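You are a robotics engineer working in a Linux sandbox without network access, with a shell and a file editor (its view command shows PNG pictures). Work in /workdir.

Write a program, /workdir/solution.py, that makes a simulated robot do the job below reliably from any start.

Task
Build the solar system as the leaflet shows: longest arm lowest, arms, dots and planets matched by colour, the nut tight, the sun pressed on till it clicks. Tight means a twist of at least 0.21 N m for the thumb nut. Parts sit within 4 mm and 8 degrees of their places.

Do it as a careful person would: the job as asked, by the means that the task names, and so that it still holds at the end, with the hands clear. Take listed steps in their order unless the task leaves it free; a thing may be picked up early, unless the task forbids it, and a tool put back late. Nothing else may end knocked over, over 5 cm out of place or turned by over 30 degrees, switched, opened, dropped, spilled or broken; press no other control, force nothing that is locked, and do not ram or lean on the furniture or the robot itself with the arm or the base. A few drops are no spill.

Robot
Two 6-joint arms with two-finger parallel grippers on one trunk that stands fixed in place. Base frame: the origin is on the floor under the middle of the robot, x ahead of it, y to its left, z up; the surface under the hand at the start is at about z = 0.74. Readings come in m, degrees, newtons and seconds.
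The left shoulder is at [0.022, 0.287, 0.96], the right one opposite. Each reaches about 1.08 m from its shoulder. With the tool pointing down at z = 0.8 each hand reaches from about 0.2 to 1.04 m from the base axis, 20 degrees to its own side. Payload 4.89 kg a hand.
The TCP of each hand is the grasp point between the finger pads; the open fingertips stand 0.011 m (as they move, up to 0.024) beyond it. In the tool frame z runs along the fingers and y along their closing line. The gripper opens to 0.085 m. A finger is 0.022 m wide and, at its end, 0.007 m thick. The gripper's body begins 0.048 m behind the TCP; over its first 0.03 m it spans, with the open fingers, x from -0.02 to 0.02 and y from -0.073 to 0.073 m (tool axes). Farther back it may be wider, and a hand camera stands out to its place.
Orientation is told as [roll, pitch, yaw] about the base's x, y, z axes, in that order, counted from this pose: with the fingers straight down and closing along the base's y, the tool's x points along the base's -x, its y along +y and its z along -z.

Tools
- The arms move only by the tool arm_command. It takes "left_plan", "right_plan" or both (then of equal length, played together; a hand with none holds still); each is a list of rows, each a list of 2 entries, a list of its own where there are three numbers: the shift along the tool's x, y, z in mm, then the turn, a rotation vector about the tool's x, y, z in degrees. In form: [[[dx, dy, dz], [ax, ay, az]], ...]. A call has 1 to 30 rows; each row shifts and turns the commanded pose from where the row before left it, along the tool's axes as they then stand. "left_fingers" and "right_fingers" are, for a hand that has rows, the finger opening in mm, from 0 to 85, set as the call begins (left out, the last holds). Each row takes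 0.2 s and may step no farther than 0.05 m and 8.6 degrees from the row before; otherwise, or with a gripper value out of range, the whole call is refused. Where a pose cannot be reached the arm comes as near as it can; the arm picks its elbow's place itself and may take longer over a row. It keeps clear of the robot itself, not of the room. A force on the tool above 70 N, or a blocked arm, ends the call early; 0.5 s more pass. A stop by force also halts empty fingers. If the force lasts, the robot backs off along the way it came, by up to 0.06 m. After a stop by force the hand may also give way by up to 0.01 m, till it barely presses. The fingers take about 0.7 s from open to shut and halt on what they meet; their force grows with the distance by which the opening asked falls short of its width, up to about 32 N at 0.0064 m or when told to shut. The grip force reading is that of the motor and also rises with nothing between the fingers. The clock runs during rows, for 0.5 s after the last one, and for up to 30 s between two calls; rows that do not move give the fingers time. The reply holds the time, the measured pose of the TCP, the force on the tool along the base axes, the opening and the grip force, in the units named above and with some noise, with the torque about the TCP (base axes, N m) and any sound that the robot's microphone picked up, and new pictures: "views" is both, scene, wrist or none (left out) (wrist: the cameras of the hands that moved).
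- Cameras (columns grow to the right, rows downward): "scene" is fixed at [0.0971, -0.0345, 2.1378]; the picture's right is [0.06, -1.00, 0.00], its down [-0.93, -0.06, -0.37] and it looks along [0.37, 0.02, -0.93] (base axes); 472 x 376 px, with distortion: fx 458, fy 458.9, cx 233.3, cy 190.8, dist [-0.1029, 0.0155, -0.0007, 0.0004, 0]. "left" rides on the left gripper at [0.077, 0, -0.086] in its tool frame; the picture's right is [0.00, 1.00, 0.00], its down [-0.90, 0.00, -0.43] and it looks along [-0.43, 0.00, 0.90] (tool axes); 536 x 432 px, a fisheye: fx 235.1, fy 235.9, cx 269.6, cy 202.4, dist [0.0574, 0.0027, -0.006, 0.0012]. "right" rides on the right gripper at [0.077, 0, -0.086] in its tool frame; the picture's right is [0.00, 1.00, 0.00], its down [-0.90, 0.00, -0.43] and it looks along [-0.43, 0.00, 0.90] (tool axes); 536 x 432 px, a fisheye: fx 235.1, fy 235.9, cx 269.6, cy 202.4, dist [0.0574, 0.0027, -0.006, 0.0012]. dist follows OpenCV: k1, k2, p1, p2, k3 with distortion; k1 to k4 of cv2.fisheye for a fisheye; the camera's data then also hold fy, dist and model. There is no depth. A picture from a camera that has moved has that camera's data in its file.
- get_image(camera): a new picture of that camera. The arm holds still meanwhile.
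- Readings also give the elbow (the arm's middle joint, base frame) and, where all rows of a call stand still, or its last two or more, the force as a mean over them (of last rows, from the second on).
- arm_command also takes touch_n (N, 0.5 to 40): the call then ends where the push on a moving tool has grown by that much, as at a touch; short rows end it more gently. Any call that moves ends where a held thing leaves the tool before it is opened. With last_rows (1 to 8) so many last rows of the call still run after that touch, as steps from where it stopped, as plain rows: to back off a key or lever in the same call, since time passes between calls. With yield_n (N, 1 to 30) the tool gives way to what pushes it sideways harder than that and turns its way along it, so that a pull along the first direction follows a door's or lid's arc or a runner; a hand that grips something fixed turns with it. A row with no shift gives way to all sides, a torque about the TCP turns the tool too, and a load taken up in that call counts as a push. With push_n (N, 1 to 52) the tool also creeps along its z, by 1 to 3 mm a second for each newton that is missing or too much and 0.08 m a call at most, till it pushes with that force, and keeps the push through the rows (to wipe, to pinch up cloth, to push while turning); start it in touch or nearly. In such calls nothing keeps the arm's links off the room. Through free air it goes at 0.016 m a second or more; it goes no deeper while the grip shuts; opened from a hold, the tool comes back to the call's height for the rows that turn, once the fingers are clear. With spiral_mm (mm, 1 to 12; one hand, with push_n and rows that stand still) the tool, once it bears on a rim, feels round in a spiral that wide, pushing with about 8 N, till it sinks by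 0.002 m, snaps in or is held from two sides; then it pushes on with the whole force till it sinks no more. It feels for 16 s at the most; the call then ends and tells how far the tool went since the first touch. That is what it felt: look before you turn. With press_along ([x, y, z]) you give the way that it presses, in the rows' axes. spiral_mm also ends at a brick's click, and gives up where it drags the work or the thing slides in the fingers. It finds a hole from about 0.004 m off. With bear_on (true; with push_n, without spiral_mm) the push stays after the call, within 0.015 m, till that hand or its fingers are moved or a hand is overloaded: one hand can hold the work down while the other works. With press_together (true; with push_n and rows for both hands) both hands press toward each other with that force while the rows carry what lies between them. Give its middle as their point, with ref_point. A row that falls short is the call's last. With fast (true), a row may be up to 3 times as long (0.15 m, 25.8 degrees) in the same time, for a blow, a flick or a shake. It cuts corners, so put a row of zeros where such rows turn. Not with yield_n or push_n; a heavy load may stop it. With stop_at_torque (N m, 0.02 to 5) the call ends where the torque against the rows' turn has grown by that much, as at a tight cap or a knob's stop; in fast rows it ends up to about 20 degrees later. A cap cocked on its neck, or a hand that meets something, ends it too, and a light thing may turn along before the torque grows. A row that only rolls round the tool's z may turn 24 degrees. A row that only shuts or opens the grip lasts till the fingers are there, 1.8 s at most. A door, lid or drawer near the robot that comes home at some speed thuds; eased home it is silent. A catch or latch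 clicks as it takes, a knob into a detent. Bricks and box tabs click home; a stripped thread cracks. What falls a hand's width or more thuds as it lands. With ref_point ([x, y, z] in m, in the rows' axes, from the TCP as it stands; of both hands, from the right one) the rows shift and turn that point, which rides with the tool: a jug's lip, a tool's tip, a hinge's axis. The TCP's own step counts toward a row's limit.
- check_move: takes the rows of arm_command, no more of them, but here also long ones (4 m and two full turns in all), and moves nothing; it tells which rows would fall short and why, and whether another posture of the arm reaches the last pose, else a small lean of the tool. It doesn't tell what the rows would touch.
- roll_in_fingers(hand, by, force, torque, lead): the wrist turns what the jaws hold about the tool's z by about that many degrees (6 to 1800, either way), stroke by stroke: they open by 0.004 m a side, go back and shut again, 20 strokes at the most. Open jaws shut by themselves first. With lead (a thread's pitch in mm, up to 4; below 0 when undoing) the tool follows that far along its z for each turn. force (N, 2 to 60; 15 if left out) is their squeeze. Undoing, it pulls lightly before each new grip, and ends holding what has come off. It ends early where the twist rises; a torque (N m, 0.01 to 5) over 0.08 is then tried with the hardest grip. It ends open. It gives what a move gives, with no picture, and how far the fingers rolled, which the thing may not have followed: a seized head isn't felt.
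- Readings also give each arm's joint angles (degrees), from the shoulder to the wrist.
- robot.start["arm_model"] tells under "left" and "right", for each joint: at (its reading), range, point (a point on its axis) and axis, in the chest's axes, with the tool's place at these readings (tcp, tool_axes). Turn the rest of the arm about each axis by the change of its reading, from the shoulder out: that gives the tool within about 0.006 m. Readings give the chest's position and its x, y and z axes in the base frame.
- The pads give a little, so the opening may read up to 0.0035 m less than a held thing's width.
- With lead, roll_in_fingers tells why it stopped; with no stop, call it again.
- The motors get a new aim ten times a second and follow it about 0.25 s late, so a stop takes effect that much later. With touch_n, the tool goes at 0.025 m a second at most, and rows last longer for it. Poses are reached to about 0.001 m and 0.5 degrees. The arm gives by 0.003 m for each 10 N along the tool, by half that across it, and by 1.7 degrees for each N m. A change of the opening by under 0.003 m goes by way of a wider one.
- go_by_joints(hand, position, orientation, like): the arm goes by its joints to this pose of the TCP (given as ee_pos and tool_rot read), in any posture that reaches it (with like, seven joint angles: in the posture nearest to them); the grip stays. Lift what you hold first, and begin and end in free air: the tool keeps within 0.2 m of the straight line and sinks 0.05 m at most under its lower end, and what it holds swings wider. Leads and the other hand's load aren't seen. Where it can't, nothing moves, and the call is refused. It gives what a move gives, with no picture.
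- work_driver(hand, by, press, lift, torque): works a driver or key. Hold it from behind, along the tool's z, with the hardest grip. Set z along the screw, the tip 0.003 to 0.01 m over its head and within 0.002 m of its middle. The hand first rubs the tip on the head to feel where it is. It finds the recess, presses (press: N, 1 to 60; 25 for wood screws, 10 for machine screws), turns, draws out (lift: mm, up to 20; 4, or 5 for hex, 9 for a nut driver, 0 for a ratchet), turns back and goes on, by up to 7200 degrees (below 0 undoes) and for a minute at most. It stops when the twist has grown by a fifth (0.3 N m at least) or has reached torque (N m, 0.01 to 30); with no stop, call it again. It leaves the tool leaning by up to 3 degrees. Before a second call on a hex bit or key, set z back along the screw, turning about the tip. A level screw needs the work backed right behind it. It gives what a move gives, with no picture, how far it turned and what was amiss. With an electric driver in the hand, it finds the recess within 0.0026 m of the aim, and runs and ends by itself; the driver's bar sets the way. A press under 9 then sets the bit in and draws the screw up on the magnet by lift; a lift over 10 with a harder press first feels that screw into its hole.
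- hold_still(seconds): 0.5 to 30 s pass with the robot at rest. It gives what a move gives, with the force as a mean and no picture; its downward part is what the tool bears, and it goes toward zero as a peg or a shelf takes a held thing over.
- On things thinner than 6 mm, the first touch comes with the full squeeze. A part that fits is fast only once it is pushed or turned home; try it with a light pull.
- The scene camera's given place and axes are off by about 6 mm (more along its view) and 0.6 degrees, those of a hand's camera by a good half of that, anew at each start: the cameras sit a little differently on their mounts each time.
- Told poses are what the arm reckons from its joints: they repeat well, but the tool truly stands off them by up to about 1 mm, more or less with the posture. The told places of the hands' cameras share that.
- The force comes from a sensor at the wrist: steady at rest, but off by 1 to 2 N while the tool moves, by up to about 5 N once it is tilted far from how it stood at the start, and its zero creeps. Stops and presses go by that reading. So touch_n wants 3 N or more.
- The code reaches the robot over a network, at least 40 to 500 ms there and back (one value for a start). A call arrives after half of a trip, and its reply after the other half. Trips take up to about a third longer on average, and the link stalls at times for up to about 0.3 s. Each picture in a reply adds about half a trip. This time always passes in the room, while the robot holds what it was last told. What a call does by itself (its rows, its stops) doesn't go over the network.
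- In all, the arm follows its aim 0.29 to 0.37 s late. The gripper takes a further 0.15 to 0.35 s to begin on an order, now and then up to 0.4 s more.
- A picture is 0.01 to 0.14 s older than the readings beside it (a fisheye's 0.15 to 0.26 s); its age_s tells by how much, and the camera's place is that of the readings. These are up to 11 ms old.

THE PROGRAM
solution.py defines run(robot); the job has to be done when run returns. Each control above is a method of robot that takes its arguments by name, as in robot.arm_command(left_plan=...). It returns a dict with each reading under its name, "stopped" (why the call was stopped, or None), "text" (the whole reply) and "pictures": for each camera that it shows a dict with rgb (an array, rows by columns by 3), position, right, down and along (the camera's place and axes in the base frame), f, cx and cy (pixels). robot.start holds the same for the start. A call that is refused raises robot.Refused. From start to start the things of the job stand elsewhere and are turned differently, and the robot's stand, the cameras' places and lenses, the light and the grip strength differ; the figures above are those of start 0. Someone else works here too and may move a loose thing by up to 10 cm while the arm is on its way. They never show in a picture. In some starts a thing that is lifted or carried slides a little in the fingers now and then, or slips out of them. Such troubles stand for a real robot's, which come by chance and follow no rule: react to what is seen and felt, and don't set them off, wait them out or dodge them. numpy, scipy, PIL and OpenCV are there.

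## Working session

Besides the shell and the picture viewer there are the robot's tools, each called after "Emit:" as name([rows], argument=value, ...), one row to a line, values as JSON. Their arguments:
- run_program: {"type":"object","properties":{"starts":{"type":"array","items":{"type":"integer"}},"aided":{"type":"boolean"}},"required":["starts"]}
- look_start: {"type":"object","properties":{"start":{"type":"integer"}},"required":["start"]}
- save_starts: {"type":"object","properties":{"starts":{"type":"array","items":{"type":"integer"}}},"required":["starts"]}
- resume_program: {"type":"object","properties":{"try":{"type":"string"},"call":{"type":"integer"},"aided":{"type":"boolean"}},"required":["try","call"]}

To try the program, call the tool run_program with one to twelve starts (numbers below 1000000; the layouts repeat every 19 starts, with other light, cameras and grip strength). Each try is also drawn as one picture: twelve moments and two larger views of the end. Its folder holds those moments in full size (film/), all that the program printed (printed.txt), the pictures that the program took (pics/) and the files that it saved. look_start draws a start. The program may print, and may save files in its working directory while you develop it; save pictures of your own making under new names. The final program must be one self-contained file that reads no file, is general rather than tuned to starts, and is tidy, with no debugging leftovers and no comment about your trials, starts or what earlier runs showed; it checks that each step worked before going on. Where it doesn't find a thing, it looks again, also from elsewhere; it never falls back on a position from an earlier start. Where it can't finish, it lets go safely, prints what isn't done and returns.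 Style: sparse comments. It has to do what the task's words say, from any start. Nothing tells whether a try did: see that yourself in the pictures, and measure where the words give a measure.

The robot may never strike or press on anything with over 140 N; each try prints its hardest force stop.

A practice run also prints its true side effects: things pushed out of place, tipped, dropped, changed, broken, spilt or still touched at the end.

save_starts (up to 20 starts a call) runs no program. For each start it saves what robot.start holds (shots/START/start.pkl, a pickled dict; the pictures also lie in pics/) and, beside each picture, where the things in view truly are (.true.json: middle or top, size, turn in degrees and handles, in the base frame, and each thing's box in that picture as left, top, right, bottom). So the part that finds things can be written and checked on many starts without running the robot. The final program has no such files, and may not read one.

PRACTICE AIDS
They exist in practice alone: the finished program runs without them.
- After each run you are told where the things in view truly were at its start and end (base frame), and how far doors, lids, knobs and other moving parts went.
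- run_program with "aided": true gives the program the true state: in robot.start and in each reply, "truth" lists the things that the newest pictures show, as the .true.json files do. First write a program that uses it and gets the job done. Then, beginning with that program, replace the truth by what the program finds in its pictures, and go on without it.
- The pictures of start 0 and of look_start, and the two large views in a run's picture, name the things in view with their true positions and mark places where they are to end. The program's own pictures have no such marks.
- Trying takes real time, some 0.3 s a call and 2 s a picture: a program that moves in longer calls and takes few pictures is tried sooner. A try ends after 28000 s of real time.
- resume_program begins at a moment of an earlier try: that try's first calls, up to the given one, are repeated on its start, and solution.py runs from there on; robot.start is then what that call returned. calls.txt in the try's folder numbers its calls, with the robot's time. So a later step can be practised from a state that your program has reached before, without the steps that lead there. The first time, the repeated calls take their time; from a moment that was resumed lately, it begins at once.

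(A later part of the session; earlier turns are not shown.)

```bash
cd /workdir && cat src/d_robot.py
```

```text
# ---------------------------------------------------------------- the robot

SIDES = {'left': 1, 'right': -1}
ROOMY, APPROACH = 12 * MM, 55 * MM
# Between trunk, walls and table.
WRIST_SPACE = np.array([(0.2, -0.74, TABLE + 0.06), (1.06, 0.72, 1.6)])

# A tool pose at which something went wrong, and the extra cost of like poses within a distance of it.
Mishap = collections.namedtuple('Mishap', 'pose distance cost')


def shoulder(side):
    return np.array([0.06, 0.42 * SIDES[side], 0.96])


def wrist_axes(side, position, z):
    """For a tool's place and direction: the axes of the first and of the second wrist joint."""
    reach = position - 0.242 * z - shoulder(side)
    offset = math.degrees(math.asin(0.134 / max(0.14, math.hypot(reach[0], reach[1]))))
    first = heading(bearing(reach) + SIDES[side] * offset + 90)
    return first, unit(cross(z, first))


def spin_of(side, pose):
    """The angle of the last joint."""
    x, z = pose[:3, 0], pose[:3, 2]
    second = wrist_axes(side, pose[:3, 3], z)[1]
    return math.degrees(math.atan2(cross(x, second) @ z, -second @ x))


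def tool_pose(side, position, z, spin):
    x = turn(z, spin) @ -wrist_axes(side, position, z)[1]
    return frame(position, np.c_[x, cross(z, x), z])


def links(side, pose, strict=True):
    """Spheres that fill the arm from the shoulder to the gripper, or None where it can't take the pose."""
    z = pose[:3, 2]
    first, second = wrist_axes(side, pose[:3, 3], z)
    root, wrist, inward = shoulder(side), pose[:3, 3] - 0.242 * z, -SIDES[side] * first
    knuckle = wrist - 0.1 * second
    line = knuckle - 0.134 * inward - root
    length = math.sqrt(line @ line)
    if strict and not (0.24 < length < 0.8 and abs(z @ first) < 0.94 and z[2] < 0.1 and abs(spin_of(side, pose)) < 162):
        return None
    along = min(0.425, (0.425 ** 2 - 0.392 ** 2 + length ** 2) / (2 * length))
    elbow = root + (along * line + math.sqrt(0.425 ** 2 - along ** 2) * cross(line, first)) / length
    joints = np.array([root + 0.138 * inward, elbow + 0.138 * inward, elbow, elbow + 1.11 * (root + line - elbow),
                       knuckle - 0.145 * inward, knuckle - 0.02 * second, wrist - 0.02 * z, wrist + 0.06 * z])
    along = np.r_[span(0, 1, 0.125), 1.5, span(2, 3, 0.1), span(4, 7, 0.25)]
    radii = np.interp(along, (1, 2, 2.2, 2.8, 2.9, 3, 6, 7), (65, 60, 46, 46, 62, 48, 48, 44)) * MM
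    return np.stack([np.interp(along, range(8), column) for column in joints.T] + [radii], 1)


def gripper_bottom(pose, width):
    low, high = gripper_boxes(round(width / MM))
    return pose[2, 3] + np.minimum(low * pose[2, :3], high * pose[2, :3]).sum(1).min()


@functools.lru_cache(maxsize=None)
def gripper_beads(width_mm):
    found = []
    for low, high in zip(*gripper_boxes(width_mm)):
        cell = (high - low) / np.ceil((high - low) / 0.028)
        found.append(beads(grid(*map(np.arange, low + cell / 2, high, cell)), np.linalg.norm(cell) / 2))
    return np.vstack(found)


def finger_beads(width):
    tip = fingertip(width)
    sides = np.outer((-1, 1), width / 2 + np.array([3.5, 9.5]) * MM).ravel()
    return beads(grid(span(-8 * MM, 8 * MM, 4 * MM), sides, span(tip - 0.05, tip - 3 * MM, 4 * MM)), 4.5 * MM)


def gripper_gap(pose, width, obstacles, rise=0.0):
    """Least distance (up to ROOMY) from the gripper to the obstacles while it rises from a pose.

    The pads are placed exactly and have to work close to things, so their distance counts threefold.
    """
    low, high = gripper_boxes(round(width / MM))
    down = -pose[2, :3] + 1e-9
    centres, radii = (obstacles[:, :3] - pose[:3, 3]) @ pose[:3, :3], obstacles[:, 3]
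    near = ((obstacles[:, :2] - pose[:2, 3] + 0.07 * pose[:2, 2]) ** 2).sum(1) < (0.125 + radii) ** 2
    near &= obstacles[:, 2] + radii + ROOMY > gripper_bottom(pose, width)
    centres, radii = centres[near], radii[near]
    middle = ((low + high) / 2 - centres[:, None]) / down
    half = ((high - low) / 2 + radii[:, None, None] + ROOMY) / np.abs(down)
    enter, leave = np.maximum((middle - half).max(2), 0), np.minimum((middle + half).min(2), rise)
    bead, box = np.nonzero(enter <= leave)
    if not len(bead):
        return ROOMY
    points = centres[bead] + np.linspace(enter[bead, box], leave[bead, box], 12 if rise else 1)[..., None] * down
    outside = np.maximum(np.maximum(low[box] - points, points - high[box]), 0)
    return min(ROOMY, ((np.sqrt((outside ** 2).sum(2)) - radii[bead]) * np.where((box == 0) | (box == 5), 3, 1)).min())


def sweep(side, start, end):
    """Poses at short steps from start to end, with the last joint turning evenly."""
    spins = spin_of(side, start), spin_of(side, end)
    distance, lean = apart(start, end)[0], angle(start[:3, 2], end[:3, 2])
    count = 1 + int(max(distance / 0.015, lean / 4, abs(spins[1] - spins[0]) / 5))
    hinge = cross(start[:3, 2], end[:3, 2])
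    return [tool_pose(side, start[:3, 3] * (1 - t) + end[:3, 3] * t, turn(hinge, lean * t) @ start[:3, 2],
                      spins[0] * (1 - t) + spins[1] * t) for t in np.arange(1, count + 1) / count]


def paced(poses):
    """A path cut into the longest rows allowed, with a gentle start and a gentle end."""
    efforts = [max(distance / 0.046, turned / 7.9, 1e-6) for distance, turned in map(apart, poses, poses[1:])]
    reached = np.r_[0, np.cumsum(efforts)]
    total = reached[-1]
    marks = np.r_[span(0.5, total - 0.5, 1.0) if total > 1 else [], total - 0.08, total]
    rows = []
    for mark in np.interp(marks[marks > 0], reached, range(len(poses))):
        index = min(int(mark), len(poses) - 2)
        a, b = poses[index:index + 2]
        rows.append(nudged(a, np.r_[(b - a)[:3, 3] / MM, rotvec(b[:3, :3] @ a[:3, :3].T)] * (mark - index)))
    return rows


class Hand:
    """One arm: where it is, what it holds (and how, in the tool frame), and its moves."""

    def __init__(self, robot, side):
        self.robot, self.side = robot, side
        self.camera = Camera()
        self.home = frame((0.42, 0.5 * SIDES[side], 1.08), pointing(0))
        self.parked = np.vstack([links(side, self.home), carry_beads(self.home, gripper_beads(85))])
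        self.held = self.hold = None
        self.inspected, self.failures, self.heard = False, 0, ''
        self.way_out, self.mishaps = Z, []
        self.read(robot.start)

    def read(self, reply):
        self.reply = reply
        turned = Rotation.from_euler('xyz', reply[self.side + '_tool_rot'], degrees=True).as_matrix()
        self.pose = frame(reply[self.side + '_ee_pos'], turned @ pointing(0))
        self.width = min(reply[self.side + '_width'], 0.085)
        self.force = np.array(reply.get(self.side + '_mean force', reply[self.side + '_wrist_force']))  #DBG
        self.stopped = reply.get('stopped') or ''
        self.heard += str(reply.get('heard') or '')

    def play(self, poses, width=None, **options):
        """Sends the poses as rows, until a call is stopped."""
        poses = [self.pose] + poses
        for first in range(0, len(poses) - 1, 30):
            part = poses[first:first + 31]
            steps = [inverse(a) @ b for a, b in zip(part, part[1:])]
            order = {self.side + '_plan': [[(s[:3, 3] / MM).round(4).tolist(), rotvec(s[:3, :3]).round(4).tolist()]
                                           for s in steps]}
            if width is not None:
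                order[self.side + '_fingers'] = float(np.clip(width / MM, 0, 85))
            self.read(self.robot.arm_command(**order, **options))
            if self.held and ('left the tool' in self.stopped or self.width < 3 * MM):
                lost, self.held = self.held, None
                lost.pose, lost.tumbled = None, True
                raise Trouble('%s slipped out of the fingers' % lost.name)
            if self.stopped:
                return

    def move(self, pose, width=None):
        self.follow(sweep(self.side, self.pose, pose), width)

    def follow(self, path, width=None):
        self.play(paced([self.pose] + path) + path[-1:], width)
        if self.stopped or apart(self.pose, path[-1])[0] > 0.015:
            raise Trouble('the %s hand did not get there: %s' % (self.side, self.stopped or 'out of reach'))

    def rise(self, distance):
        self.move(shifted(self.pose, distance * Z))

    def lower(self, pose, force, step=5 * MM, **options):
        """Goes in to a pose against the way out, or until something is touched. Returns the way left."""
        lengths = span(max((self.pose - pose)[:3, 3] @ self.way_out, 1e-4), 0, step)[1:]
        self.play([shifted(pose, length * self.way_out) for length in lengths], touch_n=force, **options)
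        return (self.pose - pose)[:3, 3] @ self.way_out

    def slide(self, height, force, step, sideways):
        """Goes down a post or pin to this height, giving way to it sideways. Returns the way left."""
        while True:
            left = self.pose[2, 3] - height
            self.lower(shifted(self.pose, -min(left, 25 * step) * Z), force, step, yield_n=sideways)
            print('  slide', (self.pose[2, 3] - height) / MM, self.pose[:2, 3] / MM, self.reply[self.side + '_tool_rot'], self.force, self.stopped)  #DBG
            if self.stopped or left < 25 * step or self.pose[2, 3] - height > left - step:
                return self.pose[2, 3] - height

    def grip(self, width):
        self.play([self.pose] * 2, width)

    def take(self, thing):
        self.held, self.hold = thing, inverse(self.pose) @ thing.pose
        self.inspected, self.failures = thing.hole_seen, 0

    def release(self, opening):
        self.held.pose = self.pose @ self.hold
        self.held = None
        self.grip(opening)

    def roll(self, degrees, torque, lead):
        self.read(self.robot.roll_in_fingers(hand=self.side, by=degrees, torque=torque, lead=lead))

    def withdraw(self):
        way, self.way_out = self.way_out, Z
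        self.move(shifted(self.pose, APPROACH * way))

    def back_off(self, height):
        """After a failed step: rises out of whatever the hand is in, with what it still holds."""
        self.inspected, self.failures = False, self.failures + 1
        if self.width > 3 * MM:
            self.mishaps.append(Mishap(self.pose, 0.03, 1.0))
        if self.pose[2, 3] < height:
            if not self.held:
                self.grip(min(self.width + 5 * MM, 0.085))
            self.withdraw()
            self.move(self.raised(self.pose, height))

    def look(self):
        self.play([self.pose], views='wrist')
        view = View(self.camera, self.reply['pictures'][self.side], self.pose[:3, 3], self.width)
        view.held, view.load = self.held, carry_beads(view.tool, self.load())
        return view

    def load(self):
        return self.held.beads(self.hold) if self.held else NOTHING

    def beads(self):
        """Spheres round the whole arm and its load."""
        gripper = np.vstack([gripper_beads(round(self.width / MM)), self.load()])
        return np.vstack([links(self.side, self.pose, strict=False), carry_beads(self.pose, gripper)])

    def room(self, pose, width, obstacles, rise=0.0, load=NOTHING):
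        """Least distance (up to ROOMY) from arm, gripper and load to anything, while the hand rises from a pose."""
        arm = links(self.side, pose)
        if arm is None or gripper_bottom(pose, width) < TABLE or links(self.side, shifted(pose, rise * Z)) is None:
            return -1.0
        wrist = arm[-13:, :3]
        least = min((wrist - WRIST_SPACE[0]).min(), (WRIST_SPACE[1] - wrist).min(),
                    gripper_gap(pose, width, obstacles, rise))
        if least > 0:
            least = min(least, gap(arm, obstacles, rise, 2 * ROOMY) / 2,
                        gripper_gap(pose, width, arm[10:19]) * 2 - ROOMY)
        if least > 0 and len(load):
            least = min(least, gap(carry_beads(pose, load), np.vstack([obstacles, arm[:-6]]), rise))
        return least

    def raised(self, pose, height):
        """The pose lifted to a height, or as near to it as the arm reaches."""
        poses = (shifted(pose, rise * Z) for rise in span(max(0.0, height - pose[2, 3]), 0.0, 0.02))
        return next((p for p in poses if links(self.side, p) is not None), pose)

    def travel(self, goal, obstacles, width=None):
        """Goes to a pose by the lowest way that is clear."""
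        start, load, opening = self.pose, self.load(), max(self.width, width or 0)
        distance, turned = apart(start, goal)
        if distance < MM and turned < 1 and abs((width or self.width) - self.width) < MM:
            return

        def ways():
            if distance < 0.15 and turned < 30:
                yield [start, goal]
            spin = (spin_of(self.side, start) + spin_of(self.side, goal)) / 2
            middle = (start + goal)[:2, 3] / 2
            for via in (None, middle, middle - (0.12, 0), (middle + self.home[:2, 3]) / 2, self.home[:2, 3]):
                for height in (0.99, 1.06, 1.14):
                    detour = [] if via is None else [tool_pose(self.side, np.r_[via, height], -Z, spin)]
                    yield [start, self.raised(start, height), *detour, self.raised(goal, height), goal]

        best, widest = None, 0.0
        for corners in ways():
            path = [pose for a, b in zip(corners, corners[1:]) for pose in sweep(self.side, a, b)]
            least = ROOMY
            for pose in path:
                # Close to the ends of the way, the hand has to make do with the room that is there.
                slack = max(0.03 - d - 0.003 * t for d, t in (apart(pose, start), apart(pose, goal)))
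                if slack < 0.01:
                    least = min(least, self.room(pose, opening, obstacles, load=load) + max(0.0, slack))
                if least <= widest:
                    break
            else:
                best, widest = path, least
            if widest > 0.8 * ROOMY:
                break
        if best is None:
            self.mishaps.append(Mishap(goal, 0.2, 3.0))
            raise Trouble('no clear way for the %s hand' % self.side)
        self.follow(best, width)
```

```bash
cd /workdir && sed -n 1,420p src/g_job.py
```

```text
# ---------------------------------------------------------------- the job

NUT_TORQUE = 0.3
THREAD_PITCH = 1.25
THREAD_START = 12 * MM
# A part is aimed below its seat, and has to be stopped close to it.
OVERSHOOT, SEAT_PLAY = 4.5 * MM, 3 * MM
MOST_STEPS = 60


class Job(Planner):
    """The steps of the job. Each of them checks its own result and raises Trouble if it is amiss."""

    def sight(self, thing, views):
        """Whether a thing that is about to be taken is still at its place; if not, it is looked for nearby."""
        before = thing.pose
        if not self.confirm(thing, views[-1:]) or apart(before, thing.pose)[0] > 0.012:
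            print('moved', thing.name, thing.share, apart(before, thing.pose))  #DBG
            thing.pose = None
            self.find(views[-1:], thorough=False)
            return False
        thing.pose = before
        self.confirm(thing, views)
        self.follow_neighbours(views[-2:], thing.position, thing)
        if thing.kind == 'ball':
            hole, darkness = find_hole(thing, thing.position, views[-1], self.beads(thing))
            print('hole from above', hole, round(darkness, 2))  #DBG
            if darkness > CLEAR_HOLE:
                thing.pose, thing.hole_seen = aligned(thing.pose, -hole), True
        return True

    def pick(self, thing, mounting, grip):
        """Takes a thing up, unless a close look shows that the plan has to be made anew."""
        hand, thing.hole_seen = grip.hand, False
        self.park(self.other(hand))
        spin = spin_of(hand.side, grip.pose)
        aside = self.viewpoint(hand, thing.beads()[:, :3].mean(0), spin - math.copysign(70, spin), 0.28)
        views = self.look_from(hand, [aside])
        for attempt in range(5):
            if views and not self.sight(thing, views):
                return
            grip = self.plan(thing, mounting, [hand], steady=attempt > 0)
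            if not grip:
                return
            outside = shifted(grip.pose, APPROACH * grip.way_out)
            distance, turned = apart(hand.pose, outside)
            if distance < 0.012 and turned < 8:
                break
            self.go(hand, outside, grip.opening)
            views.append(hand.look())
        else:
            raise Trouble('%s does not keep its place in the pictures' % thing.name)
        print('pick', thing.name, hand.side, 'mount' if mounting else 'aside', 'cost %.1f tilt %.0f share %.2f' % (grip.cost, angle(grip.pose[:3, 2], -Z) * np.sign(grip.pose[2, 0]), thing.share), 'SLANT' * (grip.way_out is not Z))  #DBG
        hand.way_out = grip.way_out
        hand.move(shifted(grip.pose, 0.045 * grip.way_out), grip.opening)
        if hand.lower(grip.pose, 5, 3 * MM) > 2 * MM:
            raise Trouble('the fingers met something above ' + thing.name)
        hand.grip(0)
        if not -(10 if thing.name == 'saturn' else 4) * MM < hand.width - grip.width < 2.5 * MM:
            raise Trouble('the fingers shut to %.0f mm on %s' % (hand.width / MM, thing.name))
        hand.take(thing)
        hand.withdraw()
        if self.on_post(thing):
            hand.move(hand.raised(hand.pose, CARRY_HEIGHT))
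        self.follow_hold(hand, hand.look())

    @staticmethod
    def follow_hold(hand, view):
        """Finds how the held thing sits in the fingers: it can slide and turn only between the flat pads."""
        thing, closing = hand.held, view.tool[:3, 1]
        pinched = carry(hand.hold, thing.waist) if hand.width > 0.6 * thing.girth else 15 * MM * Z
        start, pivot = view.tool @ shifted(hand.hold, -pinched[1] * Y), carry(view.tool, pinched)
        sight = unit(pivot - view.eye)

        def about(axis):
            return np.r_[cross(np.radians(axis), start[:3, 3] - pivot) / MM, axis]

        across, centring, depth = (np.r_[v, 0, 0, 0] for v in (0.7 * cross(sight, closing), 0.35 * closing, sight))
        spin = about(0.5 * start[:3, 2] * (thing.kind == 'arm'))
        droop = about(5 * closing * (thing.name in ('saturn', 'ring')))
        firm, sliding = np.array([across, centring, spin]), np.array([4 * across, centring, 5 * spin, droop, depth])
        pose, share = fit(thing, start, [view], firm, rough=True)
        slid, slid_share = fit(thing, start, [view], sliding, rough=True)
        print(' hold', thing.name, '%.2f/%.2f' % (share, slid_share), *[(f(p) @ view.tool[:3, :3]) for p in (pose, slid) for f in (lambda p: (p - start)[:3, 3] / MM, lambda p: rotvec(p[:3, :3] @ start[:3, :3].T))][:4 if slid_share > share + 0.17 else 2], 'SLID' * bool(slid_share > share + 0.17))  #DBG
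        # One picture says little about depth and lean, so they are changed only on clear evidence.
        if slid_share > share + 0.17:
            pose, share, hand.inspected = slid, slid_share, False
        if share < 0.35:
            raise Trouble('%s is not seen in the fingers' % thing.name)
        hand.hold = inverse(view.tool) @ pose

    def inspect(self, hand):
        """Shows a held ball to the other hand's camera, from more and more sides, to find its hole.

        A hole that shows from no side is under a pad.
        """
        ball, other, sign = hand.held, self.other(hand), SIDES[hand.side]
        place = np.array([0.52, 0.0, 1.03])
        lookouts = [looking_at(place, pointing(60 * sign, -70), distance) for distance in span(0.19, 0.25, 0.01)]
        rotations = [pointing(yaw * sign, pitch) for yaw, pitch in (
            (70, 80), (105, 25), (35, 25), (35, -25), (105, -25), (-75, -25), (-145, -25), (-145, 25), (-75, 25))]
        rotations.sort(key=lambda rotation: rotation @ hand.hold[:3, 2] @ heading(60 * sign) < 0.72)
        axis, darkest = Y, FAINT_HOLE
        for rotation in rotations:
            self.go(hand, frame(place - rotation @ hand.hold[:3, 3], rotation))
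            self.go(other, max(lookouts, key=lambda pose: other.room(pose, 0.085, self.obstacles(other))), 0.085)
            view, fingers = other.look(), carry_beads(hand.pose, finger_beads(hand.width))
            ball.axis_known = False
            centre = locate(ball, hand.pose @ hand.hold, [view], fingers, 1.5)[0][:3, 3]
            hole, darkness = find_hole(ball, centre, view, fingers)
            print(' inspect dark %.2f' % darkness, (centre - (hand.pose @ hand.hold)[:3, 3]) / MM, hole @ hand.pose[:3, :3])  #DBG
            if darkness > darkest:
                axis, darkest = -hole @ hand.pose[:3, :3], darkness
            if darkest > CLEAR_HOLE:
                break
        if angle(axis, hand.hold[:3, 2]) > 9:
            hand.hold = aligned(hand.hold, axis)
        ball.axis_known, ball.tumbled, hand.inspected = True, False, True
        self.park(other)

    def put_aside(self, hand):
        thing = hand.held
        self.park(self.other(hand))
        for attempt in range(3):
            place = self.placing(hand, thing, hand.hold, hand.width, self.free_places(hand), self.beads(), attempt > 0)
            if not place:
                raise Trouble('no free place for ' + thing.name)
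            above = shifted(place.pose, 0.09 * Z)
            moved = apart(hand.pose, above)[0]
            self.go(hand, above)
            if attempt and moved < 0.05:
                break
            view = hand.look()
            with contextlib.suppress(Trouble):
                self.follow_hold(hand, view)
            self.follow_neighbours([view], place.pose[:3, 3])
        print('aside', thing.name, place.pose[:3, 3], 'cost %.1f tilt %.0f' % (place.cost, angle((place.pose @ hand.hold)[:3, 2], Z)))  #DBG
        hand.lower(shifted(place.pose, 0.015 * Z), 4)
        hand.lower(shifted(place.pose, -0.5 * MM * Z), 4, 2 * MM)
        hand.release(place.opening)
        thing.pose, thing.tumbled = settled(thing, thing.pose), thing.tumbled or thing.axis[2] < 0.95
        hand.rise(0.06)

    def follow_support(self, part, views):
        """Brings the base up to date, and the arm or planet that is to carry a part."""
        if views[-1].shows(dot_places(self.base.pose)).sum() > 4:
            if self.follow_base(views[-1:]) > 3 * MM:
                del views[:-1]
            self.follow_base(views)
        if self.support(part) is not self.base:
            self.seated(self.support(part), views, 0.55)

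    def line_up(self, hand):
        """Brings the held part to just above its support, by sight. Returns how to place it, if that can be done."""
        part, views = hand.held, []
        self.park(self.other(hand))
        for clearance in (0.05, 0.016, 0.016, 0.016, 0.016):
            place = self.mounting(hand, part, hand.hold, hand.width, self.beads(), bool(views))
            if not place:
                return None
            above = shifted(place.pose, (self.entry(part) + clearance) * Z)
            distance, turned = apart(hand.pose, above)
            if len(views) > 1 and distance < 3 * MM and turned < 4:
                hand.move(shifted(place.pose, (self.entry(part) + 5 * MM) * Z))
                return place
            self.go(hand, above)
            views.append(hand.look())
            self.follow_hold(hand, views[-1])
            self.follow_support(part, views)
        raise Trouble('%s cannot be lined up' % part.name)

    def slide_arm_down(self, hand, pose):
        entry = self.entry(hand.held)
        if hand.lower(shifted(pose, (entry - 0.016) * Z), 4, 1.5 * MM) > 8 * MM:
            return False
        for twist in (0, 0, 2.5, -5, 7.5, -10):
            if twist:
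                hand.move(hand.pose @ hand.hold @ frame(2 * MM * Z, turn(Z, twist)) @ inverse(hand.hold))
            left = hand.slide(pose[2, 3] - OVERSHOOT, 12, 2 * MM, 3) - OVERSHOOT
            print(' down', twist, 'left %.1f' % (left / MM), hand.force, (hand.pose - pose)[:2, 3] / MM, rotvec(hand.pose[:3, :3] @ pose[:3, :3].T))  #DBG
            if left < SEAT_PLAY:
                return left > -SEAT_PLAY
        return False

    def lower_onto(self, hand, pose):
        """Lowers a planet onto its pin, or the ring onto Saturn, feeling round for the way in."""
        entry = self.entry(hand.held)
        for offset in [np.zeros(3), *circle(2.5 * MM, 0, count=5)][:6 if hand.failures else 1]:
            target = shifted(pose, offset - OVERSHOOT * Z)
            if offset.any():
                hand.rise(5 * MM)
                hand.move(shifted(pose, offset + (entry + 5 * MM) * Z))
            left = hand.lower(target, 3.5, MM) - OVERSHOOT
            print(' down', offset / MM, 'left %.1f' % (left / MM), hand.force)  #DBG
            for _ in range(2):
                if MM < left < entry - MM:
                    left = hand.slide(target[2, 3], 6, MM, 1.5) - OVERSHOOT
            if left < SEAT_PLAY:
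                return left > -SEAT_PLAY
        return False

    @staticmethod
    def lower_nut(hand, pose):
        """Lowers the nut over the plain end of the post until it meets the thread."""
        if hand.lower(pose, 4, 1.5 * MM) > THREAD_START:
            print(' nut left', (hand.pose - pose)[:3, 3] / MM, hand.force)  #DBG
            hand.play([hand.pose] * 8, push_n=8, spiral_mm=3)
        print(' nut left', (hand.pose - pose)[:3, 3] / MM, hand.force, hand.stopped)  #DBG
        return 2 * MM < (hand.pose - pose)[2, 3] < THREAD_START

    @staticmethod
    def press_sun_on(hand, pose):
        hand.heard = ''
        left = hand.lower(shifted(pose, 3 * MM * Z), 3.5, MM)
        print(' sun left %.1f' % (left / MM), hand.force, hand.heard)  #DBG
        for options in ({'push_n': 10}, {'push_n': 16, 'spiral_mm': 3}):
            if 'snap' not in hand.heard and (hand.inspected or left < 8 * MM):
                hand.play([hand.pose] * 8, **options)
                print(' push', (hand.pose - pose)[:3, 3] / MM, hand.force, hand.heard, hand.stopped)  #DBG
        return 'snap' in hand.heard

    def tighten(self, nut):
        """Screws down the nut that sits on the post, with the tool along the post."""
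        hold = inverse(pinch(nut.waist, pointing(0), nut.girth, 6 * MM))
        places = [self.mounting(hand, nut, hold, nut.girth, self.beads(nut), True) for hand in self.hands]
        place = cheapest(filter(None, places), lambda grip: 0.0)
        if not place:
            raise Trouble('no way to take hold of the nut')
        hand = place.hand
        self.park(self.other(hand))
        self.go(hand, shifted(place.pose, 0.07 * Z), place.opening)
        if self.follow_base([hand.look()]) > 2 * MM:
            return
        if hand.lower(shifted(place.pose, 6 * MM * Z), 5, 3 * MM) > 2 * MM:
            raise Trouble('the fingers met something above the nut')
        for _ in range(8):
            hand.roll(1800, NUT_TORQUE, THREAD_PITCH)
            print(' roll', hand.reply.get('fingers rolled'), hand.stopped, hand.heard, (hand.pose - place.pose)[:3, 3] / MM)  #DBG
            if hand.stopped:
                break
            if hand.pose[2, 3] < place.pose[2, 3] - MM:
                hand.rise(4 * MM)
        if 'torque asked for' not in hand.stopped:
            raise Trouble('the nut does not get tight')
        self.finish_with(hand, nut)

    def seated(self, part, views, least=0.4):
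        """Whether the pictures show a part at its place in the model; its pose is brought up to date."""
        goal = self.goal(part)
        freedom = loose(0.3, 0.5, 0.3, 2) if part.kind == 'arm' else loose(1, 1, 3 * bool(part.bodies or part.rims))
        pose, share = fit(part, goal, views, freedom, self.beads(part), rough=True)
        print(' seated', part.name, '%.2f' % share, (pose - goal)[:3, 3] / MM, rotvec(goal[:3, :3].T @ pose[:3, :3]))  #DBG
        if share < least or not self.in_place(part, pose):
            return False
        part.pose = pose
        return True

    def check_model(self, parts):
        """Looks at the model from all sides. Parts that are not seen at their places count as lost."""
        centre = self.base.position + 0.1 * Z
        hand = self.nearest_hand(centre)
        views = self.look_from(hand, [self.viewpoint(hand, centre, spin, 0.3) for spin in (-135, -45, 45, 135)])
        self.follow_base(views)
        for support in self.parts:
            if support.mounted and support not in parts:
                self.seated(support, views, 0.55)
        lost = [part for part in parts if not self.seated(part, views)]
        for part in lost:
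            part.pose, part.mounted, part.tumbled = None, False, True
        if lost:
            raise Trouble('%s is not seen at its place' % lost[0].name)

    def finish_with(self, hand, part):
        part.pose, part.mounted = self.goal(part), True
        hand.rise(self.entry(part) + 0.05)
        if part.kind == 'nut' or not self.seated(part, [hand.look()]):
            self.check_model([part])

    def square_up(self, arm, grip):
        """Turns a mounted arm to the middle of its hub's play."""
        hand, goal = grip.hand, self.goal(arm)
        askew = bearing(arm.pose[:3, 0] @ goal[:3, :3])
        if abs(math.radians(askew)) * arm.seat[0] > 3 * MM:
            self.park(self.other(hand))
            self.go(hand, shifted(grip.pose, self.entry(arm) * Z), grip.opening)
            if hand.lower(grip.pose, 5) < 2 * MM:
                hand.grip(0)
                hand.move(goal @ spun(-askew) @ inverse(goal) @ hand.pose)
                hand.grip(grip.opening)
            self.finish_with(hand, arm)

    def mount(self, hand):
        part = hand.held
        place = self.line_up(hand)
        if not place:
            return self.put_aside(hand)
        print('mount', part.name, 'cost %.1f tilt %.0f' % (place.cost, angle(place.pose[:3, 2], -Z) * np.sign(place.pose[2, 0])))  #DBG
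        special = {'nut': self.lower_nut, 'sun': self.press_sun_on}
        if not special.get(part.name, self.slide_arm_down if part.kind == 'arm' else self.lower_onto)(hand, place.pose):
            raise Trouble('%s does not find its seat' % part.name)
        hand.release(place.opening)
        if part.kind == 'nut':
            return hand.rise(0.06)
        self.finish_with(hand, part)
        if part.kind == 'arm':
            self.square_up(part, place)

    def advance(self, part):
        """One step towards having a part mounted."""
        hand = next((hand for hand in self.hands if hand.held), None)
        if hand is None:
            if part.pose is None:
                raise Trouble('%s is not in sight' % part.name)
            if part.kind == 'nut' and self.on_post(part) and (part.pose - self.goal(part))[2, 3] < THREAD_START:
                self.tighten(part)
            elif part.name != 'sun' and self.in_place(part, part.pose):
                part.mounted = True
            else:
                self.pick(*self.next_grip(part))
        elif hand.held is not part or hand.failures > 1 or self.in_the_way(part):
            self.put_aside(hand)
        elif part.kind == 'ball' and not hand.inspected and (hand.failures or part.tumbled or part.axis[2] < 0.98):
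            self.inspect(hand)
        else:
            self.mount(hand)

    def recover(self, part):
        """Lifts the hands clear and, unless a second try with the part in the hand is due, looks at everything."""
        for hand in self.hands:
            hand.back_off(CARRY_HEIGHT + 0.04)
        if self.area and not any(hand.held and hand.failures < 2 for hand in self.hands):
            self.look_again(part)

    def build(self):
        steps, troubled = collections.Counter(), False
        while True:
            part = next((part for part in self.parts if not part.mounted), None)
            steps[part] += 4 if troubled else 1
            if steps[part] > MOST_STEPS:
                raise Trouble('too many tries')
            try:
                if troubled:
                    troubled = False
                    self.recover(part)
                elif self.area is None:
                    self.first_look()
                elif part:
                    self.advance(part)
                else:
                    covered = [self.support(part) for part in self.parts] + [self.things['nut']]
                    return self.check_model([part for part in self.parts if part not in covered])
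            except (Trouble, self.refused) as trouble:
                print('TROUBLE', trouble)  #DBG
                troubled = True

    def leave(self, hand):
        """Puts down what the hand still holds and takes it out of the way."""
        for step in (self.put_aside, self.set_down_here):
            with contextlib.suppress(Trouble, self.refused):
                hand.back_off(CARRY_HEIGHT + 0.04)
                if hand.held:
                    step(hand)
        with contextlib.suppress(Trouble, self.refused):
            self.park(hand)

    @staticmethod
    def set_down_here(hand):
        hand.lower(shifted(hand.pose, (TABLE - hand.held.lowest(hand.pose @ hand.hold)) * Z), 4, 3 * MM)
        hand.release(hand.width + 8 * MM)
        hand.move(hand.raised(hand.pose, CARRY_HEIGHT + 0.04))


def run(robot):
    job = Job(robot)
    globals()['JOB'] = job  #DBG
    try:
        job.build()
        print('DONE')  #DBG
    except (Trouble, robot.Refused) as trouble:
        print('Stopped: %s. Not done: %s.' % (trouble, ', '.join(p.name for p in job.parts if not p.mounted)))
    for hand in sorted(job.hands, key=lambda hand: hand.held is None):
        job.leave(hand)
```

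```bash
cd /workdir && cat src/e_scene.py
```

```text
# ---------------------------------------------------------------- the scene

def looking_at(point, rotation, distance):
    """The tool pose, with these axes, whose camera looks straight at a point."""
    return frame(point - rotation @ carry(CAMERA, distance * Z), rotation)


class Scene:
    """What is known about the things on the table, and the looks that keep it true."""

    def __init__(self, robot):
        self.hands = [Hand(robot, side) for side in SIDES]
        self.refused = robot.Refused
        self.things = make_things()
        self.base = self.things['base']
        self.area = None
        self.survey_yaws = itertools.cycle((-30, 40, -80, 0))

    def other(self, hand):
        return self.hands[1 - self.hands.index(hand)]

    def beads(self, *without):
        without += tuple(hand.held for hand in self.hands)
        return np.vstack([NOTHING] + [thing.beads() for thing in self.things.values()
                                      if thing.pose is not None and thing not in without])

    def obstacles(self, hand, *without):
        return np.vstack([self.beads(*without), self.other(hand).beads()])

    def go(self, hand, pose, width=None):
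        hand.travel(pose, self.obstacles(hand), width)

    def park(self, hand):
        if apart(hand.pose, hand.home)[0] > 0.02:
            self.go(hand, hand.home)

    def nearest_hand(self, point):
        """The hand that is to work at a point; the other one makes way."""
        hand = min(self.hands, key=lambda hand: np.linalg.norm(shoulder(hand.side) - point))
        self.park(self.other(hand))
        return hand

    def viewpoint(self, hand, point, spin, distance):
        """A pose from which the camera looks down on a point, leaning towards the shoulder no more than it must."""
        obstacles = self.obstacles(hand)
        for lean in range(0, 61, 10):
            z = pointing(bearing(shoulder(hand.side) - point), lean)[:, 2]
            pose = frame(point)
            for _ in range(3):
                pose = looking_at(point, tool_pose(hand.side, pose[:3, 3], z, spin)[:3, :3], distance)
            if hand.room(pose, 0.085, obstacles, 0.02) >= ROOMY:
                break
        return pose

    def look_from(self, hand, poses):
        """Pictures from those of the poses that the hand can take."""
        views = []
        for pose in poses:
            if hand.room(pose, 0.085, self.obstacles(hand), load=hand.load()) >= ROOMY:
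                self.go(hand, pose, None if hand.held else 0.085)
                views.append(hand.look())
        return views

    def survey(self, yaw=0):
        views = []
        for hand in self.hands:
            self.park(self.other(hand))
            sign = SIDES[hand.side]
            stops = ((0.5, 0.42), (0.66, 0.4), (0.82, 0.38), (0.82, 0.1), (0.66, 0.16), (0.5, 0.13))
            views += self.look_from(hand, [frame((x, y * sign, 1.03), pointing(yaw * sign)) for x, y in stops])
        return views

    def place_base(self, pose):
        for thing in self.things.values():
            if thing.mounted:
                thing.pose = pose @ inverse(self.base.pose) @ thing.pose
        self.base.pose = pose

    def find_base(self, views):
        pose, share = find_dots(self.base, views)
        if share < 0.4:
            raise Trouble('the base is not in sight')
        pose[2, 3] = TABLE
        self.place_base(turned_to_colours(pose, views))

    def learn_camera(self, hand, views):
        """Pictures of the base from all round, from which the camera's true place is worked out."""
        self.park(self.other(hand))
        own = [view for view in views if view.camera is hand.camera]
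        for attempt in range(4):
            centre = self.base.position + BASE_TOP * Z
            angles = ((-150, 0.38), (-100, 0.3), (-50, 0.3), (0, 0.4), (50, 0.3), (100, 0.38), (150, 0.3))
            new = self.look_from(hand, [self.viewpoint(hand, centre, spin * (1 - 0.1 * attempt), distance)
                                        for spin, distance in angles])
            self.find_base(new[-2:])
            for batch in (own + new, new):
                pose, misfit = calibrate(hand.camera, self.base, batch)
                print(hand.side, len(batch), 'misfit %.2f' % misfit, (hand.camera.mount - CAMERA)[:3, 3] / MM)  #DBG
                if misfit < 0.45:
                    self.base.pose = pose
                    return new
                hand.camera.mount = CAMERA
        raise Trouble('the pictures of the %s camera do not agree' % hand.side)

    def missing(self):
        return [thing for thing in self.things.values() if thing.pose is None]

    def guesses(self, thing, views, fallen):
        """Where a thing may lie. The leaflet's print looks like the parts, and in one picture a dot like a ball."""
        found, leaflet = guesses(thing, views, fallen), self.things['leaflet']
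        if thing.kind == 'ball' and len(views) < 3:
            dots = beads(dot_places(self.base.pose), 6 * MM)
            found = [guess for guess in found if not hidden(guess[0][None, :3, 3], views[-1].eye, dots).any()]
        if leaflet.pose is None:
            return found
        spots = (carry(inverse(leaflet.pose), pose[:3, 3]) for pose, _ in found)
        margin = (25 if thing.kind == 'arm' else 4) * MM
        return [guess for guess, (x, y, _) in zip(found, spots) if x < -margin or abs(y) > 0.215 + 0.1 * x]

    def other_guesses(self, thing):
        """Colours say little against the wood, so there every place is tried."""
        found = []
        for name, x, y, top in (('stand', 14, 28, 15), ('board', 98, 42, 10)):
            support = self.things[name]
            if thing.kind in ROUND and support.pose is not None:
                spots = grid(span(-x, x, 14), span(-y, y, 14), [top]) * MM + thing.foot * Z
                found += [(frame(spot), 0.2) for spot in carry(support.pose, spots)]
        return found

    def find(self, views, thorough=True):
        """Looks in the pictures for all things whose place is not known. The surest are settled first."""
        for last, leasts in [(False, (0.75, 0.65, 0.55))] + [(True, (0.55, 0.48, 0.42))] * thorough:
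            missing = self.missing()
            tries = {thing: self.guesses(thing, views, fallen=last or len(missing) < 6) for thing in missing}
            for least, thing in itertools.product(leasts, missing):
                if thing.pose is None:
                    extra = self.other_guesses(thing) if last else []
                    pose, merit = likeliest(thing, extra + tries[thing], views, self.beads(), 12 + len(extra))
                    if merit > (least if thing.kind in ROUND else max(0.42, least - 0.12)):
                        thing.pose, thing.axis_known = pose, thing.kind != 'ball'
                        thing.merit = merit  #DBG

    def seek(self, views):
        """Finds the missing things. What the pictures do not show clearly is looked for from close by."""
        self.find(views, thorough=False)
        for thing in self.missing()[:4]:
            others = self.beads()
            places = (thing.beads(pose) for pose, _ in self.guesses(thing, views, True))
            for place in itertools.islice((place for place in places if gap(place, others) > -7 * MM), 3):
                point = place[:, :3].mean(0)
                hand = self.nearest_hand(point)
                views = views + self.look_from(hand, [self.viewpoint(hand, point, 0, 0.24)])
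        self.find(views)

    def first_look(self):
        """Finds everything, and learns the cameras' places and where parts may be put down."""
        views = []
        for yaw in (0, -60, 60):
            views += self.survey(yaw)
            if find_dots(self.base, views)[1] >= 0.4:
                break
        self.find_base(views)
        leaflet = self.things['leaflet']
        leaflet.pose = likeliest(leaflet, guesses(leaflet, views, False), views, self.beads())[0]
        for hand in reversed(self.hands):
            views += self.learn_camera(hand, views)
        if leaflet.pose is not None:
            self.confirm(leaflet, best_views(views, leaflet.position + 0.05 * Z, 10))
        self.seek(views)
        if self.missing():
            self.seek(views + self.survey(-60))
        spots = self.beads(leaflet)[:, :2]
        self.area = spots.min(0), spots.max(0)

    def look_again(self, doubted):
        """A new look at the whole table, each time from other places. The doubted thing is looked for afresh."""
        views = self.survey(next(self.survey_yaws))
        self.find_base(views)
        for thing in self.lying():
            if thing is doubted or not self.confirm(thing, best_views(views, thing.beads()[:, :3].mean(0), 5)):
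                thing.pose, thing.tumbled = None, True
        self.seek(views)

    def lying(self):
        held = [hand.held for hand in self.hands]
        return [thing for thing in self.things.values() if thing.pose is not None and not thing.mounted
                and thing not in held and thing.kind not in ('base', 'leaflet')]

    def confirm(self, thing, views):
        """Whether a thing still lies where it did, or nearly; its pose is brought up to date."""
        others = self.beads(thing)
        for shift in (1, 4):
            pose, share = locate(thing, thing.pose, views, others, shift)
            thing.share = share  #DBG
            if share > 0.5:
                thing.pose = pose
                return True
        return False

    def follow_base(self, views):
        """Brings the pose of the base up to date. Returns how far it has moved."""
        before = self.base.pose
        for _ in range(2):
            others = np.vstack([self.beads(self.base), self.base.beads()[self.base.bulk[:, 2] > BASE_TOP]])
            start = shifted(self.base.pose, (TABLE - self.base.position[2]) * Z)
            pose, share = fit(self.base, start, views, loose(3, 0.5, 0, 2), others)
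            self.base.share = share  #DBG
            if share > 0.5:
                self.place_base(pose)
                distance, turned = apart(before, pose)
                return distance + turned * MM
            self.find_base(views[-1:])
        raise Trouble('the base is not clearly seen')

    def follow_neighbours(self, views, point, *without):
        """Brings up to date the things near a point that the pictures show well."""
        gone = {}
        for thing in self.lying():
            spots, others = thing.beads()[:, :3], self.beads(thing)
            if thing not in without and np.linalg.norm(spots[:, :2] - point[:2], axis=1).min() < 0.2:
                spots = spots[::1 + len(spots) // 20]
                showing = [view for view in views if np.mean(
                    view.shows(spots) & ~hidden(spots, view.eye, np.vstack([others, view.load]))) > 0.7]
                before = thing.pose
                if showing and not self.confirm(thing, showing):
                    gone[thing] = before
                elif len(showing) < 2 and np.abs(thing.beads() - thing.beads(before)).max() < 4 * MM:
                    thing.pose = before
        for thing in gone:
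            thing.pose = None
        if gone:
            self.find(views, thorough=False)
            print('gone', [(t.name, round(t.share, 2), t.pose is not None and round(apart(t.pose, p)[0], 3)) for t, p in gone.items()])  #DBG
        for thing, pose in gone.items():
            if thing.pose is None or apart(thing.pose, pose)[0] > 0.15:
                thing.pose = pose
```

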